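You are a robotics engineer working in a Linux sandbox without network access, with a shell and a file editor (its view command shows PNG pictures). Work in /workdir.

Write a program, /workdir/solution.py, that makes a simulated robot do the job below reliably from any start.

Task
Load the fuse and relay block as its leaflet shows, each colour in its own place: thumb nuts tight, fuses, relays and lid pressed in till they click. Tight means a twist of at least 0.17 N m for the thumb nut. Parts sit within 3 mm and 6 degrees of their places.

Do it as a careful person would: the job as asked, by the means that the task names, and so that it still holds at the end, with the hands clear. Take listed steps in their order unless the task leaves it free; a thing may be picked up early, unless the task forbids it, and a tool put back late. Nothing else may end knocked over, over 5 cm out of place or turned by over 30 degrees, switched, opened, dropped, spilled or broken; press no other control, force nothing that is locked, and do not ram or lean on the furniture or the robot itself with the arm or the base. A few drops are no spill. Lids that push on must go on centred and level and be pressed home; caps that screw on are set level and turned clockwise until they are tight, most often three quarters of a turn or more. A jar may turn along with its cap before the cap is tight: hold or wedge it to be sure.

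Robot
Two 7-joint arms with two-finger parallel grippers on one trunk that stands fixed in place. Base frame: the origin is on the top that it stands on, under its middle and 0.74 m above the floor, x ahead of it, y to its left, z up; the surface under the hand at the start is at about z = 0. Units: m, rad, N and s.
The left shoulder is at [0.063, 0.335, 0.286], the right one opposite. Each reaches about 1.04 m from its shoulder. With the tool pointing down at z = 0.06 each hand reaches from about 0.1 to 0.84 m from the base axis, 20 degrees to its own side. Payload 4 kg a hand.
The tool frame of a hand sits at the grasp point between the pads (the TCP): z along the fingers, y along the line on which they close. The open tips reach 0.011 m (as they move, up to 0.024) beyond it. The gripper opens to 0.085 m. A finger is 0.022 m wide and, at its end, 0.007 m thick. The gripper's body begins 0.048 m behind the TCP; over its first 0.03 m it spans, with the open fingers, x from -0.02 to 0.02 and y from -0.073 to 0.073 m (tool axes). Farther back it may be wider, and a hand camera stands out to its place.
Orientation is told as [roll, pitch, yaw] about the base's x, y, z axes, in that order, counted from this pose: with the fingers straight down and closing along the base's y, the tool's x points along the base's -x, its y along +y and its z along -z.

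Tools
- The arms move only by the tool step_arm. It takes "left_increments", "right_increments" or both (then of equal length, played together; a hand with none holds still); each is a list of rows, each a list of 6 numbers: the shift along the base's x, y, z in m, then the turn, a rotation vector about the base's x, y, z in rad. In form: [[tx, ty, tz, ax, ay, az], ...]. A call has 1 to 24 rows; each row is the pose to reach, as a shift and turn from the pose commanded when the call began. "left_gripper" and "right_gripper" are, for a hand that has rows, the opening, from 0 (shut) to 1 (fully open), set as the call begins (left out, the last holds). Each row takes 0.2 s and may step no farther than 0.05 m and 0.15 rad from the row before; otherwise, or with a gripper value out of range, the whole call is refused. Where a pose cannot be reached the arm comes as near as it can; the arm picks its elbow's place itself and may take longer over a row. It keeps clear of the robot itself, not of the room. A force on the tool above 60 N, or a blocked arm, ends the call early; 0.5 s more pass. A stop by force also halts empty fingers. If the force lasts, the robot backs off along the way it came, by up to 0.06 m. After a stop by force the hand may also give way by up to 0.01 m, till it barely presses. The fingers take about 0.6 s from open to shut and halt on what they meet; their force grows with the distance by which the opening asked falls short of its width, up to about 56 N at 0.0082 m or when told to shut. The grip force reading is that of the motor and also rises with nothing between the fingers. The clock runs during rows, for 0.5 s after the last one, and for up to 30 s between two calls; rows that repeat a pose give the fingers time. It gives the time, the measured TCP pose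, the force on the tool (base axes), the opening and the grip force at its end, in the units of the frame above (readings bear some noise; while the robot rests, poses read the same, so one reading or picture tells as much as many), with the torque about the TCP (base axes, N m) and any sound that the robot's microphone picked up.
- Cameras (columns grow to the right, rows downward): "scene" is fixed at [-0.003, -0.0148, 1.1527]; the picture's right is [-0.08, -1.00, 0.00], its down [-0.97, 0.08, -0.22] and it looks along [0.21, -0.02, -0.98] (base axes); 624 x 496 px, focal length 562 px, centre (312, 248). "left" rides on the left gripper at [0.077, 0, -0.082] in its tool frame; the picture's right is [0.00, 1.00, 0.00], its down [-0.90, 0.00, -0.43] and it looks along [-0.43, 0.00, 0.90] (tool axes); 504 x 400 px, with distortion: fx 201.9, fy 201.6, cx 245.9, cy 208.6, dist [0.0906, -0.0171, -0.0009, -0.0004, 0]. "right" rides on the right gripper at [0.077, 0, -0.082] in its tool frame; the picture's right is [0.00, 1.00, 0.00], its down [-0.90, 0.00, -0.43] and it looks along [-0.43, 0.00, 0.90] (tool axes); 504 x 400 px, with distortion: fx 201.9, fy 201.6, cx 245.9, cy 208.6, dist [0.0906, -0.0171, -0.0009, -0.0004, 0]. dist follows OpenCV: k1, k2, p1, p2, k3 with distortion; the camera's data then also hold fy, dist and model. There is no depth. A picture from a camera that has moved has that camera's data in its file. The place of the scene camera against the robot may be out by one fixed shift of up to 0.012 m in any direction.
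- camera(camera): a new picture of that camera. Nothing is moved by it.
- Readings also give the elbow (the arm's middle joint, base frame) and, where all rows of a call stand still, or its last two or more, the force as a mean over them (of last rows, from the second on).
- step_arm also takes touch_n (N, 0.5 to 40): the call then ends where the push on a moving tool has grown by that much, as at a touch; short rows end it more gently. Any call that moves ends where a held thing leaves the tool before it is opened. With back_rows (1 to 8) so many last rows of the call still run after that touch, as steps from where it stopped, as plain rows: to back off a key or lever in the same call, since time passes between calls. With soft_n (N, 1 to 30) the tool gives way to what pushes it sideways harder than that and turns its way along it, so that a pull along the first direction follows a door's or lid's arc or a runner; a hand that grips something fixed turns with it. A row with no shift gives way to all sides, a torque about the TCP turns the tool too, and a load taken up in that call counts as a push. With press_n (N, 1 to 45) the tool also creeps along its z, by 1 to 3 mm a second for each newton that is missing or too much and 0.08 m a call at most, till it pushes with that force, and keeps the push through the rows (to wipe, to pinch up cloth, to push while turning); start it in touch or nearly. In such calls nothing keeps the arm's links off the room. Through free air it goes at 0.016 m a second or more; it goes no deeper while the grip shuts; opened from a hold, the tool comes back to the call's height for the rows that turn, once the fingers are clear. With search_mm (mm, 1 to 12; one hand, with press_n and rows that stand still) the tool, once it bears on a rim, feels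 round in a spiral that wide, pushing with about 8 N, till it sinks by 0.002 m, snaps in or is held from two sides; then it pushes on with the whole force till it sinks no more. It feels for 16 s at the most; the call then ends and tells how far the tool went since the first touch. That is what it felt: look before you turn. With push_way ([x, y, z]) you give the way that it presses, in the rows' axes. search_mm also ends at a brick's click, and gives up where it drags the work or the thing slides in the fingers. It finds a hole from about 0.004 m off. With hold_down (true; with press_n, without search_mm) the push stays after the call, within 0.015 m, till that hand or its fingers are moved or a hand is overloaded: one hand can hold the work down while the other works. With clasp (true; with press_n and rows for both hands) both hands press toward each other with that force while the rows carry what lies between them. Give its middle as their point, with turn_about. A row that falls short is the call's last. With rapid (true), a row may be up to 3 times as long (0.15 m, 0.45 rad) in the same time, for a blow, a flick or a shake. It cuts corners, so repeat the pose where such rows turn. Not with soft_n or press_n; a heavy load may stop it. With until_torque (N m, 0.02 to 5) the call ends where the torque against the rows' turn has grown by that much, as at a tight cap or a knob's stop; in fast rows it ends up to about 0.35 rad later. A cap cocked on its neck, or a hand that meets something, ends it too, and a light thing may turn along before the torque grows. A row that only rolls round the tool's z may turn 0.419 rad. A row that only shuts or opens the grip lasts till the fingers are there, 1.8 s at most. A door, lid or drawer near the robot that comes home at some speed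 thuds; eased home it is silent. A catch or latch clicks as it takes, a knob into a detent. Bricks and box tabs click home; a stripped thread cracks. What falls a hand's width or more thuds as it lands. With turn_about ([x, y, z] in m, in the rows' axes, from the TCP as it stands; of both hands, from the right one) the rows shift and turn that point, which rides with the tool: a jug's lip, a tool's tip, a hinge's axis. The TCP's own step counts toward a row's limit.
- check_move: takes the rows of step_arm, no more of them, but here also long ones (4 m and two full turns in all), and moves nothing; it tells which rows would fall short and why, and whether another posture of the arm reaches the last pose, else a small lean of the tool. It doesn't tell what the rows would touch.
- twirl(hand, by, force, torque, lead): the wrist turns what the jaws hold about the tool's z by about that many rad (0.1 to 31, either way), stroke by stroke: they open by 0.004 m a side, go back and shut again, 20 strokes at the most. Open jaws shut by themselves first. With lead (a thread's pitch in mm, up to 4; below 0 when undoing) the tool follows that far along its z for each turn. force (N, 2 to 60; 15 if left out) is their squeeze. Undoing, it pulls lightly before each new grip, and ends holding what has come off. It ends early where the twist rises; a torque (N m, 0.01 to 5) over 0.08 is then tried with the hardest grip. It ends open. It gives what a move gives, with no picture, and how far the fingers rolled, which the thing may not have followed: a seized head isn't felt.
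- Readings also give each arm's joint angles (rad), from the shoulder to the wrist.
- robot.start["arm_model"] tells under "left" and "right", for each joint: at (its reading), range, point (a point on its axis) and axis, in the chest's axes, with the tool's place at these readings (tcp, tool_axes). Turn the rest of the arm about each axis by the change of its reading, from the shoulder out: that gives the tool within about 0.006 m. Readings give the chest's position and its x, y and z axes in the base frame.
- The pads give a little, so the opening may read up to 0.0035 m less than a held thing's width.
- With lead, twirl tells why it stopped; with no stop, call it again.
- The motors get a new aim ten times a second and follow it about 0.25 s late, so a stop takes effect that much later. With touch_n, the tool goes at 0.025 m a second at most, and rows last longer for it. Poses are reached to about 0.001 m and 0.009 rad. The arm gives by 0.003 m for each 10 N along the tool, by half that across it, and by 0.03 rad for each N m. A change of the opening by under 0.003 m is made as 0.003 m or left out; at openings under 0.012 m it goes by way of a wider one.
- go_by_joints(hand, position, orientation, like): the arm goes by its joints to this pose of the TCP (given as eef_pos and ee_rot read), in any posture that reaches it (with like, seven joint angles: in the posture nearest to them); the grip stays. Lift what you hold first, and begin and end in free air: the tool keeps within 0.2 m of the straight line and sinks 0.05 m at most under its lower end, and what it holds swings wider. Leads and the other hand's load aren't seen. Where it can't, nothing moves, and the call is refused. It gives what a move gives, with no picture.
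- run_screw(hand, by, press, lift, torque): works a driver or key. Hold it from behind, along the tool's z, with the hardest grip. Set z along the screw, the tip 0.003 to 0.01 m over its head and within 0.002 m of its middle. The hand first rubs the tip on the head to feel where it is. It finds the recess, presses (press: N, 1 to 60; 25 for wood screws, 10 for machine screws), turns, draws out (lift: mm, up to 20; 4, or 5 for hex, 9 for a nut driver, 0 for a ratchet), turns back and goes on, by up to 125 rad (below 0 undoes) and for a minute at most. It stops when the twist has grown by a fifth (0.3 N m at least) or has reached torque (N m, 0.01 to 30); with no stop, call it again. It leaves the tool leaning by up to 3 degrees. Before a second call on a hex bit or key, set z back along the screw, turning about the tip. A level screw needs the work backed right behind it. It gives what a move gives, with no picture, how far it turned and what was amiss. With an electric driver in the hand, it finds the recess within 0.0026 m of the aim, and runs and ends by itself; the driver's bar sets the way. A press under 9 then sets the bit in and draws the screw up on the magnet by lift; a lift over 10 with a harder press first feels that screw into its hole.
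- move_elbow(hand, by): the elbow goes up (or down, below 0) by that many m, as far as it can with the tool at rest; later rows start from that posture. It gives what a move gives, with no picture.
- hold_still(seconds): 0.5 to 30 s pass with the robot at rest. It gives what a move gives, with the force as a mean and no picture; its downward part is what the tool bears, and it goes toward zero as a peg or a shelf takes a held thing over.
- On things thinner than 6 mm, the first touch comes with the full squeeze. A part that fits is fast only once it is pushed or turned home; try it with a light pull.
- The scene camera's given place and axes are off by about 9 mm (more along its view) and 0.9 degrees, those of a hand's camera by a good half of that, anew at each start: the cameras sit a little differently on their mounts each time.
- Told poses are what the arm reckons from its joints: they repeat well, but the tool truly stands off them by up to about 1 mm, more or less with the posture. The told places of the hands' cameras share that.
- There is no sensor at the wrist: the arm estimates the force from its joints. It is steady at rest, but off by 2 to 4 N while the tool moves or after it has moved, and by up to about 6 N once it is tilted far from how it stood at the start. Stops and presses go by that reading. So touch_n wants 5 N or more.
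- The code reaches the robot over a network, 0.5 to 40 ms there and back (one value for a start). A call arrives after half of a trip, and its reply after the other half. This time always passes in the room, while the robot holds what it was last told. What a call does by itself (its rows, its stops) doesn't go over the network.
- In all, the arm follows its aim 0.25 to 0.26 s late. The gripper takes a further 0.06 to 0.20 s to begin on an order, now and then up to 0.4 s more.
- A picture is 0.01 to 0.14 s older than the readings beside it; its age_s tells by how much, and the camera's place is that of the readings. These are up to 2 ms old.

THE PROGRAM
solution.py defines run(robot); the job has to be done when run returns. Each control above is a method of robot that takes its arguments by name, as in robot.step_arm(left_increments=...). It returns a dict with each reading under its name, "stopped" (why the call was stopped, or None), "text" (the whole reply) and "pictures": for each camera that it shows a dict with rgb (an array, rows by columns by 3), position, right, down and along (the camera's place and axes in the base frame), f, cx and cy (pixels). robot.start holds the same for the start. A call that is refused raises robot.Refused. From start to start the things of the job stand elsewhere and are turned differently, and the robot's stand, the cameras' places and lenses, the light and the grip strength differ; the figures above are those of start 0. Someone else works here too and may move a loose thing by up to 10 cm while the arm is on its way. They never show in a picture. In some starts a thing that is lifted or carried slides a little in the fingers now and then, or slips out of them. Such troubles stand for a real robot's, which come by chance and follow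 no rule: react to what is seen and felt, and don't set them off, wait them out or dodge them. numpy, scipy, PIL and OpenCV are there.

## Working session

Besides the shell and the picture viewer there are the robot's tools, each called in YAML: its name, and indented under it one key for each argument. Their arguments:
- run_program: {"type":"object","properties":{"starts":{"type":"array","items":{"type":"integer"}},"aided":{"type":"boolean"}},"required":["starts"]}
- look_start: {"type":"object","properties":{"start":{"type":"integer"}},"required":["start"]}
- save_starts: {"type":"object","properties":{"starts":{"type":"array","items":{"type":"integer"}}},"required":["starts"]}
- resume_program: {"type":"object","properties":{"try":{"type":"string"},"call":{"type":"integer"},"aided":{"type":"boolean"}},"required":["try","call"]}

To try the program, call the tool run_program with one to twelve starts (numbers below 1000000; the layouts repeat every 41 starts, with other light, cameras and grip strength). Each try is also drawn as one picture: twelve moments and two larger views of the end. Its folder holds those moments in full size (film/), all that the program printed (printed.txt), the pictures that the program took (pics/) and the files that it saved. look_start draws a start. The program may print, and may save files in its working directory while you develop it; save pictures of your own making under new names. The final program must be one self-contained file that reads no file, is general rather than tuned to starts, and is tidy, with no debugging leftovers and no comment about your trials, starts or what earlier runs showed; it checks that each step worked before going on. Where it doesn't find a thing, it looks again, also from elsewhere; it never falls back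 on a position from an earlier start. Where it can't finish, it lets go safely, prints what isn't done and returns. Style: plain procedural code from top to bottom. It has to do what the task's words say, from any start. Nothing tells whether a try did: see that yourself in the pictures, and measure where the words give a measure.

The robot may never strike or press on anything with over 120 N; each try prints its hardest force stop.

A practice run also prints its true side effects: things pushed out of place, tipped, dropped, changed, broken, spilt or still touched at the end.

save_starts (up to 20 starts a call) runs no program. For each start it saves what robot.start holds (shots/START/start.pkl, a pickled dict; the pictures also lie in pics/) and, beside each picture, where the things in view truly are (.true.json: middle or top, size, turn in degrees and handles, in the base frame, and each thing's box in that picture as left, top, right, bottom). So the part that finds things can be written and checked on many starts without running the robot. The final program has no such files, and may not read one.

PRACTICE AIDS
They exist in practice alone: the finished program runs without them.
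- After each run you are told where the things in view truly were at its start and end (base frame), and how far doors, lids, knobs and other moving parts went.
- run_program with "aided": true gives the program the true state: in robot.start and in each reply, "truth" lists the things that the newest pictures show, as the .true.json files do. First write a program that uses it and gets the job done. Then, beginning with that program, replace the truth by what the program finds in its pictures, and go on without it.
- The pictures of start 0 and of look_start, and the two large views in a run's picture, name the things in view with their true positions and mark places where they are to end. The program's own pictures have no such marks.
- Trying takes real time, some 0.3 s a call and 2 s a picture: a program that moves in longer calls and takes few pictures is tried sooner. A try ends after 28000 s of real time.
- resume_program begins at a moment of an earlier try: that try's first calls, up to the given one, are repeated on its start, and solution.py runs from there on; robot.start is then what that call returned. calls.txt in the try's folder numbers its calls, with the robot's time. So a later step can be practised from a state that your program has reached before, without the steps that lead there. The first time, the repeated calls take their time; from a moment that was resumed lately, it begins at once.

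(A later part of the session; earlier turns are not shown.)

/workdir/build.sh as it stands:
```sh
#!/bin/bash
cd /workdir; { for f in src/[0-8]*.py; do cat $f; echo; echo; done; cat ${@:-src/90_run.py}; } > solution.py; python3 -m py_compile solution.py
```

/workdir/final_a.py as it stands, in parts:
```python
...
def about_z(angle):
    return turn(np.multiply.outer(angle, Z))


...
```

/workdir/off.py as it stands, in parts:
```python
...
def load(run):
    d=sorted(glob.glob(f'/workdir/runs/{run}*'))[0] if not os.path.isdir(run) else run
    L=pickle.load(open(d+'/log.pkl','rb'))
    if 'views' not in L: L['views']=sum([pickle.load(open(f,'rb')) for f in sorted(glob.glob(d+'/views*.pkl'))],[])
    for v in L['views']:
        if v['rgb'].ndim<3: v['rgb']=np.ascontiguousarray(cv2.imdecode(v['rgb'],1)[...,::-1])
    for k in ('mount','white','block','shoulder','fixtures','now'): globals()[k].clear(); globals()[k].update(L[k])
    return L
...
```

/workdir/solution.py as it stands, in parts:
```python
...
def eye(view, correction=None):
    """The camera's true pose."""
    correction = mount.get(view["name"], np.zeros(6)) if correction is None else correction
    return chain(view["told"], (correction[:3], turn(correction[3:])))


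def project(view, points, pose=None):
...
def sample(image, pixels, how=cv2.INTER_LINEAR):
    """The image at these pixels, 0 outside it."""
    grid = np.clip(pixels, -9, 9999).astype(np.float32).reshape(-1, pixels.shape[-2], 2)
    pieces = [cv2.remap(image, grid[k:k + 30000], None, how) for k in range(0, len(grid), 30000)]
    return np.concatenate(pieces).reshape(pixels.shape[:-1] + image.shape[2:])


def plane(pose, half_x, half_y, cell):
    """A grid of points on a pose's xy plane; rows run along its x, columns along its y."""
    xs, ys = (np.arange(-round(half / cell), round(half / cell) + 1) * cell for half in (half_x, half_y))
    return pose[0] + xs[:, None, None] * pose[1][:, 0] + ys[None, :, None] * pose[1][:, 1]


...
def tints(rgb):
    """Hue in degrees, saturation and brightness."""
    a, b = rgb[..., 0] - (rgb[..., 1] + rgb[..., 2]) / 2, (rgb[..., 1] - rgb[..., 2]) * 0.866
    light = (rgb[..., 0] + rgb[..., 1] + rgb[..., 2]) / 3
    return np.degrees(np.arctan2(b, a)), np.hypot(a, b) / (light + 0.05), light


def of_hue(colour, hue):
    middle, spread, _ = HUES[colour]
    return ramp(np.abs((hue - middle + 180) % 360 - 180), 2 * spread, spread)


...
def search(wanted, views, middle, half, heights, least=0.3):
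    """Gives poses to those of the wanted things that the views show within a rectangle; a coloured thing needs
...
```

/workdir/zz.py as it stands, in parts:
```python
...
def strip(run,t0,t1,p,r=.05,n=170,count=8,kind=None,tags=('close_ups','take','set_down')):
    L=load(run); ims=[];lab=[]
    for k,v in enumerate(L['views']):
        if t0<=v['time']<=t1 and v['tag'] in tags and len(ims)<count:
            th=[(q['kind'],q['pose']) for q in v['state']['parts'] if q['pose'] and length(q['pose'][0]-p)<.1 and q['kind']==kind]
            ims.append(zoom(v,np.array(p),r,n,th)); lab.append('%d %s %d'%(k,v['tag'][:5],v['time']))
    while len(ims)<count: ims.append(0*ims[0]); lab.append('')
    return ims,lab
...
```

View /workdir/v/chk047.png

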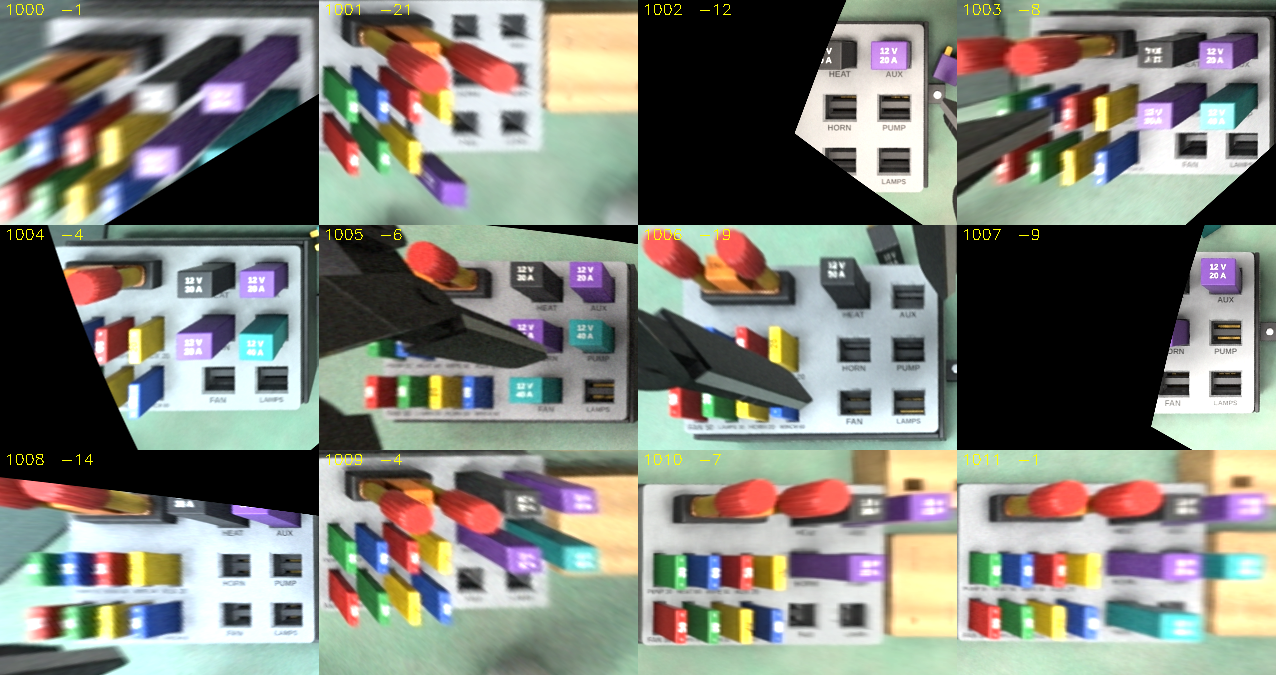

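```bash
cd /workdir && cat > colchk.py <<'E'
import sys,glob,json,re,numpy as np,cv2
import solution as S
FU=['green','blue','red','yellow','red','green','yellow','blue']; RE=['black','purple','purple','teal','teal','black']
def colour_at(d,p,names):
    fs=[f for f in glob.glob('runs/%s/pics/*.json'%d) if 'scene' not in f and int(re.search(r'pics/(\d+)_',f).group(1))<135]
    votes={n:0 for n in names}
    for f in fs:
        j=json.load(open(f)); 
        v=dict(name='x',told=(np.array(j['position']),np.array([j['right'],j['down'],j['along']]).T),focal=np.array([j['f'],j.get('fy',j['f'])]),centre=np.array([j['cx'],j['cy']]),dist=np.array(j['dist']))
        if (p-v['told'][0])@v['told'][1][:,2]<.05: continue
        pts=S.plane((p,np.eye(3)),.012,.012,.002); px=S.project(v,pts)
        if px.min()<0 or px[...,0].max()>503 or px[...,1].max()>240: continue
        im=CACHE.setdefault(f,None)
        if im is None: im=CACHE[f]=cv2.imread(f[:-5]+'.png')[...,::-1].astype(np.float32)/117
        rgb=S.sample(im,px); h,s,l=S.tints(rgb)
        for n in names: votes[n]+=((l<.5)&(s<.3)).mean()*.5 if n=='black' else (S.of_hue(n,h)*(s>.4)).mean()
    return max(votes,key=votes.get)
for line in sys.stdin:
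    if not line.strip(): continue
    d,cy,fs,fe,rs,re_=[x.strip() for x in line.split('|')]; cy=float(cy); CACHE={}
    P=lambda s:[np.array([float(x) for x in t.split(',')])/1e3 for t in s.split()]
    out=[]
    for st,en,pk,want,names,z in((fs,fe,S.FUSE_POCKETS,FU,S.FUSE_COLOURS,.007),(rs,re_,S.RELAY_POCKETS,RE,S.RELAY_COLOURS,.016)):
        got=[colour_at(d,np.r_[p,z],names) for p in P(st)]
        k=[int(np.argmin(np.linalg.norm(np.array(pk)+[.325,cy/1e3]-p,axis=1))) for p in P(en)]
        err=max(np.linalg.norm(np.array(pk[i])+[.325,cy/1e3]-p) for i,p in zip(k,P(en)))
        w=[want[i] for i in k]
        out.append(('all %d match'%len(w) if got==w else 'start %s end %s'%(''.join(g[:2]+' ' for g in got),''.join(g[:2]+' ' for g in w)))+' (max off %.1f mm)'%(err*1e3))
    print(d,*out,sep=' | ')
E
python3 colchk.py <<'E'
047_start1000|160|80,-154 213,-150 232,-56 129,184 640,-102 156,29 163,237 112,-59|320,205 274,233 274,205 320,233 320,261 274,177 274,261 320,177|426,15 378,-328 478,-304 119,-226 530,-250 471,167|325,70 374,121 325,120 276,120 276,70 374,71
047_start1001|60|101,-247 180,71 190,-99 445,-62 219,-5 169,-300 327,-86 454,6|320,105 320,161 320,77 274,77 274,133 320,133 274,161 274,105|454,67 617,-267 149,-29 391,-381 375,-105 530,-210|276,20 276,-30 374,-30 325,-30 374,20 325,20
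047_start1002|10|306,-454 305,-132 493,-167 463,-5 547,-350 196,-3 441,-119 193,-387|320,55 274,83 320,83 320,111 274,27 274,111 274,55|467,74 463,-72 356,-135 93,-234 616,-286 435,-173|325,-80 374,-30 325,-29 276,-30 276,-80 374,-80
047_start1003|-40|463,-484 391,-204 167,-31 439,-76 643,-358 235,-181 173,-262|320,5 274,33 320,-23 320,33 320,61 274,-23 274,5|482,-136 483,-212 176,-411 273,-517 321,-199|276,-80 276,-130 374,-130 325,-130 374,-80 325,-80
047_start1004|160|374,-183 556,-105 211,-132 478,182 687,-117 187,-219 131,135|320,205 274,233 274,205 274,177 320,261 320,233 274,261 320,177|171,4 456,-273 410,20 230,-287 327,4|325,70 374,120 374,70 325,120
047_start1005|60|121,-240 121,-185 315,-378 537,-285 450,-96 408,-396 148,-58 435,25|274,161 274,133 320,77 274,77 320,161 320,133 320,105 274,105|584,-209 394,-116 480,-41 515,-376 266,-86 196,-401|276,20 374,21 325,20 325,-30 276,-30 374,-30
047_start1006|160|104,6 539,-321 202,168 283,-5 159,102 388,-317 124,-181 447,24|320,205 320,261 274,205 320,233 274,233 274,177 274,261 320,177|617,-119 468,-300 218,92 130,-91 463,105 546,-94|276,120 374,120 374,70 325,70 276,70 325,120
047_start1007|60|132,-244 194,-188 563,-313 453,-383 349,-405 404,-107 483,74 122,-14|320,105 274,133 274,105 274,77 320,161 320,133 274,161 320,77|467,3 475,-110 153,-119 322,-107 601,-202 542,-222|276,20 374,20 374,-30 325,-30 276,-30 325,20
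047_start1008|160|127,-258 133,-49 610,-96 472,153 140,129 66,-135 215,-30 560,-229|320,205 320,261 320,177 274,177 274,233 320,233 274,261 274,205|143,-112 155,18 237,23 544,-93 427,4 466,234|325,70 276,70 325,121 276,120 374,120 374,70
047_start1009|-140|256,-290 402,-303 432,-248 110,-177 493,-251 170,-444 265,-602 566,-447|274,-39 274,-67 274,-95 274,-123 321,-39 320,-67 320,-95 320,-123|458,-14 514,-587 114,-507 653,-452 96,-249 192,-299|276,-180 276,-230 374,-230 325,-230 374,-180 325,-180
047_start1010|160|606,-236 552,-93 164,152 492,78 160,68 223,50 86,-160 215,-328|320,205 274,233 320,177 320,233 320,261 274,177 274,261 274,205|452,251 382,-285 629,-150 144,-53 223,-11 431,144|325,70 276,70 374,70 276,120 374,120 325,120
047_start1011|-40|230,-445 519,-507 179,36 164,-452 421,-511 551,-405 120,-217|320,5 320,61 320,-23 274,-23 274,33 320,33 274,61 274,5|612,-299 216,-98 183,-193 152,-126 352,-512 462,-170|325,-129 276,-130 374,-130 276,-80 374,-80 325,-80
E
python3 - <<'E'
import cv2,numpy as np
t=[]
for s in range(1000,1012):
    im=cv2.imread('/workdir/runs/047_start%d/film.png'%s)[600:1000]
    a=im[90:290,130:640].copy(); cv2.putText(a,str(s),(4,16),0,.6,(255,255,255),2); t.append(a)
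cv2.imwrite('/workdir/v/ends047.png',np.vstack([np.hstack(t[i:i+3]) for i in range(0,12,3)]))
E
```

```text
047_start1000 | all 8 match (max off 0.0 mm) | all 6 match (max off 0.7 mm)
047_start1001 | all 8 match (max off 0.0 mm) | all 6 match (max off 0.3 mm)
047_start1002 | start re gr ye bl gr bl re ye  end re gr bl gr bl re ye  (max off 0.0 mm) | all 6 match (max off 0.7 mm)
047_start1003 | start re gr ye bl gr re ye  end re gr ye bl gr bl ye  (max off 0.0 mm) | start te pu te bl pu  end te bl pu te bl pu  (max off 0.3 mm)
047_start1004 | start re gr ye bl gr bl re  end re gr ye bl gr bl re ye  (max off 0.0 mm) | start te pu te bl pu  end te bl pu pu  (max off 0.3 mm)
047_start1005 | all 8 match (max off 0.0 mm) | all 6 match (max off 0.7 mm)
047_start1006 | all 8 match (max off 0.0 mm) | all 6 match (max off 0.3 mm)
047_start1007 | all 8 match (max off 0.0 mm) | all 6 match (max off 0.3 mm)
047_start1008 | all 8 match (max off 0.0 mm) | all 6 match (max off 0.7 mm)
047_start1009 | all 8 match (max off 1.0 mm) | all 6 match (max off 0.3 mm)
047_start1010 | all 8 match (max off 0.0 mm) | start te bl bl te bl pu  end te bl pu te bl pu  (max off 0.3 mm)
047_start1011 | start re gr ye bl gr bl ye  end re gr ye bl gr bl re ye  (max off 0.0 mm) | all 6 match (max off 0.7 mm)
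```

View /workdir/v/ends047.png

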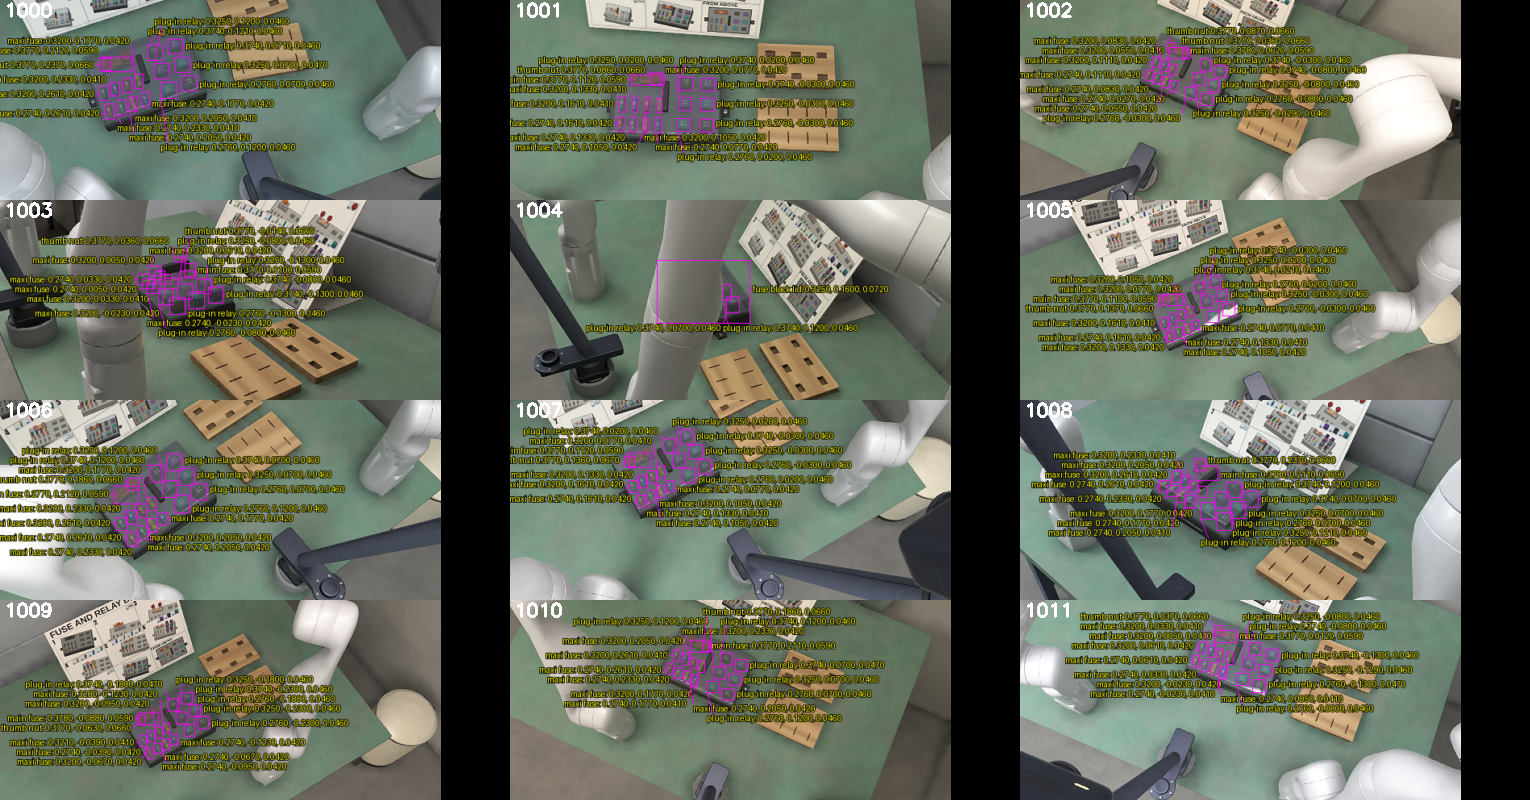

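```bash
cd /workdir && cat > spot.py <<'E'
import glob,json,re,numpy as np,cv2,solution as S
def tiles(d,p,half,lo,hi,n,size=240):
    c=[]
    for f in glob.glob('runs/%s/pics/*.json'%d):
        k=int(re.search(r'pics/(\d+)_',f).group(1))
        if 'scene' in f or not lo<=k<=hi: continue
        j=json.load(open(f)); v=dict(name='x',told=(np.array(j['position']),np.array([j['right'],j['down'],j['along']]).T),focal=np.array([j['f'],j['fy']]),centre=np.array([j['cx'],j['cy']]),dist=np.array(j['dist']))
        t=v['told'][0]-p
        if -t@v['told'][1][:,2]<.05: continue
        q=S.project(v,p[None])[0]
        if 15<q[0]<490 and 15<q[1]<260: c.append((t[2]/(t@t),k,f,v))
    out=[]
    for _,k,f,v in sorted(c,key=lambda e:-e[0])[:n]:
        o=S.sample(cv2.imread(f[:-5]+'.png'),S.project(v,S.plane((p,S.about_z(np.pi)),half,half,half/60)))
        o=cv2.resize(np.clip(o*1.3,0,255).astype(np.uint8),(size,size)); cv2.putText(o,'%s #%d'%(d[-4:],k),(4,14),0,.5,(0,255,255),1); out.append(o)
    return out+[np.zeros((size,size,3),np.uint8)]*(n-len(out))
E
python3 - <<'E'
from spot import *
r1=tiles('047_start1010',np.array([.629,-.15,.016]),.04,0,2000,2)+tiles('047_start1002',np.array([.32,.027,.058]),.06,700,2000,2)+tiles('047_start1003',np.array([.274,.061,.058]),.06,700,2000,1)
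im=cv2.imread('runs/047_start1004/'+'film/11_1914s.png'); print(im.shape)
r2=tiles('047_start1004',np.array([.276,.095,.062]),.06,880,2000,2)
for s in (1002,1003,1004):
    f=sorted(glob.glob('runs/047_start%d/film/*'%s))[-1]; im=cv2.imread(f); h,w=im.shape[:2]
    r2.append(cv2.resize(np.clip(im[int(h*.25):int(h*.62),int(w*.3):int(w*.3)+int(h*.37)+20]*1.5,0,255).astype(np.uint8),(240,240)))
cv2.imwrite('v/spots.png',np.vstack([np.hstack(r1),np.hstack(r2)]))
L=[l.split() for l in open('runs/047_start1004/calls.txt')]
t=[float(l[1]) for l in L]
s=' '.join('%s%s'%('' if l[3]=='step_arm' else l[3][:2].upper(),'%.1f'%(t[i]-t[i-1]) if l[3]=='step_arm' else '')+('[%d]'%(i+1) if (i+1)%25==0 else '') for i,l in enumerate(L) if i>540)
print(s)
E
```

```text
(400, 640, 3)
0.9 3.3 1.2 1.5 1.6 CH 3.8 4.3 1.1[550] 1.2 CA CH 6.1 1.9 CH 4.8 CA 1.7 3.4 1.1 1.3 1.0 CH 5.3 1.9 1.9 3.6 1.7 0.7 0.8 0.9 1.2 CH 1.7[575] 2.8 2.5 2.6 0.7 0.8 0.7 0.9 CH 5.4 1.9 CH 4.5 CA 1.0 3.3 1.2 2.0 1.0 CH 3.9 3.3 0.9 1.9 CA CH[600] 2.8 CA 1.0 3.3 1.6 1.4 0.9 CH 5.2 1.9 3.5 1.6 0.7 1.4 1.2 CH 1.4 2.8 2.5 2.5 0.8 0.9 CH 3.1 CA[625] 0.9 3.4 1.1 1.4 0.9 CH 5.4 0.7 2.0 3.1 1.3 0.8 1.1 1.2 CH 1.4 2.7 2.5 2.6 0.7 0.7 1.0 CH 3.7 CH[650] 6.1 1.7 CA 0.9 3.4 1.1 1.3 1.0 CH 4.9 1.9 3.4 1.4 1.2 CH 1.6 2.7 2.5 2.6 2.5 0.7 0.8 0.7 1.0 CH[675] 2.8 CA CH 4.6 2.3 CA CH 3.6 CA CH 3.0 CA CH 3.8 CA CH 2.4 CA CH 3.5 CA CH 2.2 CA 0.9[700] 3.3 1.7 1.3 1.0 CH 4.9 3.4 3.3 0.9 1.2 CA CH 4.8 CA CH 4.7 CA CH 4.4 3.7 CA CH 5.4 5.5 1.9[725] CA 0.9 3.3 1.2 1.3 0.9 CH 5.4 3.7 2.2 3.1 1.1 1.2 CH 1.7 2.7 2.6 2.5 2.6 0.7 0.7 0.8 0.9 CH 4.8[750] 2.5 CA CH 4.8 3.1 CA CH 4.0 CA CH 5.2 1.5 GO CH 0.9 CH 5.0 1.8 CA 0.9 3.3 1.7 1.3 1.0 CH[775] 4.8 0.9 2.1 2.9 1.8 0.7 0.7 1.4 1.1 CH 1.9 2.7 2.5 2.6 2.5 0.8 0.7 0.9 CH 4.0 CH 4.7 0.8 CA 0.9[800] 3.3 1.2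 1.3 1.0 CH 5.3 2.1 3.1 1.6 0.7 0.8 0.9 1.1 CH 1.9 2.6 2.5 2.6 2.5 1.3 0.9 CH 3.3 CA 0.9[825] 3.4 1.1 1.3 1.0 CH 5.2 3.3 0.9 1.2 CA CH 4.4 CA 1.0 3.3 1.1 1.4 0.9 CH 4.7 2.2 3.1 1.6 0.7 0.7[850] 1.0 1.1 CH 1.3 2.7 2.5 2.6 2.5 2.6 1.0 1.1 CH 5.2 CH 2.3 CA 0.9 3.3 1.1 1.4 0.9 CH 2.5 3.7 2.2[875] 17.8 2.5 2.6 0.7 0.7 1.4 1.1 CH 3.5
```

View /workdir/v/spots.png

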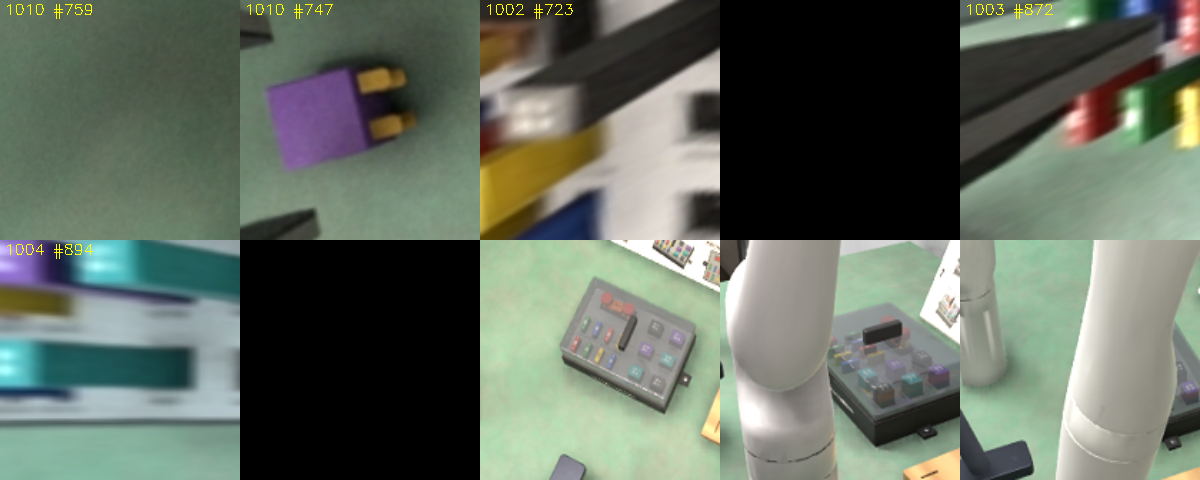

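```bash
cd /workdir && cat > solution.py <<'E'
def run(robot):
    print(robot.start["text"])
    hand = min(("left", "right"), key=lambda h: robot.start[h + "_eef_pos"][2])
    robot.step_arm(**{hand + "_increments": [[0, 0, 0.02 * k, 0, 0, 0] for k in range(1, 7)], hand + "_gripper": 1.0})
    for name in (hand, "scene"):
        for t in robot.camera(camera=name).get("truth") or []:
            if "relay" in t["name"]:
                print(name, t["name"], t["centre"], t.get("tilt"))
E
```

```text
(no output)
```

resume_program:
  try: "047_start1004"
  call: 860
  aided: true

```text
start 1004: the program ran to its end; ended at 1861 s after 3 calls; force stops 2, the hardest at 60 N; side effects: none; picture: runs/048_start1004/film.png
truly, at the start (base frame, m): main fuse middle [0.203, 0.382, 0.007], turned -101.0 degrees; maxi fuse middle [0.374, -0.183, 0.007], turned 0.0 degrees; maxi fuse middle [0.556, -0.105, 0.005], turned 79.0 degrees; maxi fuse middle [0.211, -0.132, 0.005], turned -175.0 degrees; maxi fuse middle [0.478, 0.182, 0.005], turned 141.0 degrees; maxi fuse middle [0.687, -0.117, 0.005], turned -40.0 degrees; maxi fuse middle [0.187, -0.219, 0.005], turned 35.0 degrees; maxi fuse middle [0.131, 0.135, 0.005], turned 11.0 degrees; plug-in relay middle [0.171, 0.004, 0.011], turned 125.0 degrees; plug-in relay middle [0.456, -0.273, 0.011], turned 39.0 degrees; plug-in relay middle [0.41, 0.02, 0.011], turned 21.0 degrees; plug-in relay middle [0.23, -0.287, 0.011], turned -145.0 degrees; plug-in relay middle [0.327, 0.004, 0.015], turned -113.0 degrees; thumb nut middle [0.196, 0.619, 0.013], turned -85.0 degrees; thumb nut middle [0.221, 0.463, 0.013], turned -39.0 degrees; fuse block lid middle [0.373, 0.426, 0.036], turned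 82.0 degrees
truly, at the end (base frame, m): main fuse middle [0.377, 0.211, 0.059], turned 90.0 degrees; maxi fuse middle [0.32, 0.205, 0.042], turned 90.0 degrees; maxi fuse middle [0.274, 0.233, 0.042], turned -90.0 degrees; maxi fuse middle [0.274, 0.205, 0.042], turned -90.0 degrees; maxi fuse middle [0.274, 0.177, 0.042], turned -90.0 degrees; maxi fuse middle [0.32, 0.261, 0.042], turned -90.0 degrees; maxi fuse middle [0.32, 0.233, 0.042], turned -90.0 degrees; maxi fuse middle [0.274, 0.261, 0.041], turned -90.0 degrees; maxi fuse middle [0.32, 0.177, 0.042], turned -90.0 degrees; plug-in relay middle [0.325, 0.07, 0.047], turned -90.0 degrees; plug-in relay middle [0.374, 0.12, 0.046], turned -90.0 degrees; plug-in relay middle [0.374, 0.07, 0.046], turned -90.0 degrees; plug-in relay middle [0.276, 0.12, 0.046], turned -90.0 degrees; plug-in relay middle [0.276, 0.07, 0.046], turned -90.0 degrees; plug-in relay middle [0.325, 0.12, 0.046], turned -90.0 degrees; thumb nut middle [0.377, 0.236, 0.066], turned 114.0 degrees
time: 1858.7
left_eef_pos: [0.3463, 0.6235, 0.3315]
left_ee_rot: [-0.002, -0.003, -2.34]
left_contact_force: [-1.5, 0.2, 1.1]
left_mean force: [-1.33, 0.28, 0.97]
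left_wrist_torque: [0.15, -0.16, -0.21]
left_gripper_width: 0.0
left_finger_force: 46.1
left_joint angles: [-0.34, 0.262, 0.611, 1.513, -0.148, 1.417, 0.159]
left_elbow: [0.1639, 0.374, 0.6912]
right_eef_pos: [0.2758, 0.0684, 0.0891]
right_ee_rot: [-0.007, -0.001, -3.14]
right_contact_force: [0.8, -0.9, -0.9]
right_mean force: [0.16, -2.57, 40.25]
right_wrist_torque: [0.07, 0.37, -0.24]
right_gripper_width: 0.0
right_finger_force: 46.9
right_joint angles: [1.03, 0.611, -0.058, 1.794, 0.042, 0.733, -1.105]
right_elbow: [0.1889, -0.126, 0.631]
right joints allow a turn about the tool's z of: [2.967, -5.061]
chest position: [-0.0, -0.0001, 0.2859]
chest axes: [[1.0, 0.0, 0.0], [0.0, 1.0, 0.0], [0.0, 0.0, 1.0]]
heard: snap
stops so far: 2, the hardest at 60 N
stopped in row 3 (right hand): the force on the tool passed its limit at 60 N (the readings are from after the stop); the commanded pose is now the measured one
right plug-in relay [0.325, 0.07, 0.047] 3
right plug-in relay [0.374, 0.12, 0.046] 0
right plug-in relay [0.374, 0.07, 0.046] 0
right plug-in relay [0.276, 0.12, 0.046] 0
right plug-in relay [0.276, 0.07, 0.046] 1
right plug-in relay [0.325, 0.12, 0.046] 1
scene plug-in relay [0.325, 0.07, 0.047] 3
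scene plug-in relay [0.374, 0.12, 0.046] 0
scene plug-in relay [0.374, 0.07, 0.046] 0
scene plug-in relay [0.276, 0.12, 0.046] 0
scene plug-in relay [0.276, 0.07, 0.046] 1
scene plug-in relay [0.325, 0.12, 0.046] 1
```

```bash
cd /workdir && ./build.sh && cmp solution.py final_a.py && echo restored
```

```text
restored
```

```bash
cd /workdir; python3 - <<'E'
import glob,pickle,collections,numpy as np
H={'maxi fuse':.042,'plug-in relay':.046,'main fuse':.059,'thumb nut':.0665,'fuse block lid':.0723}
C=collections.defaultdict(collections.Counter); Zs=collections.defaultdict(collections.Counter); bad=[]
for d in sorted(glob.glob('runs/04[1456]_*')):
    fs=sorted(glob.glob(d+'/views*.pkl'))
    if not fs: continue
    last={}
    for f in fs:
        for v in pickle.load(open(f,'rb')):
            for t in v.get('truth') or []:
                if t['name'] in H and abs(t['centre'][2]-H[t['name']])<.004:
                    last[(t['name'],round(t['centre'][0]/.012),round((t['centre'][1])/.012))]=t
    for k,t in last.items():
        C[t['name']][t['tilt']]+=1; Zs[t['name']][t['centre'][2]]+=1
        if t['tilt']>=4: bad.append((d,t['name'],t['centre'],t['tilt']))
for n in C: print(n,sorted(C[n].items()),sorted(Zs[n].items()))
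print(bad)
E
```

```text
main fuse [(0, 45)] [(0.059, 45)]
thumb nut [(0, 59)] [(0.066, 59)]
maxi fuse [(0, 298), (1, 23), (2, 2)] [(0.041, 109), (0.042, 211), (0.043, 3)]
plug-in relay [(0, 156), (1, 56), (2, 19), (3, 2)] [(0.046, 218), (0.047, 15)]
[]
```

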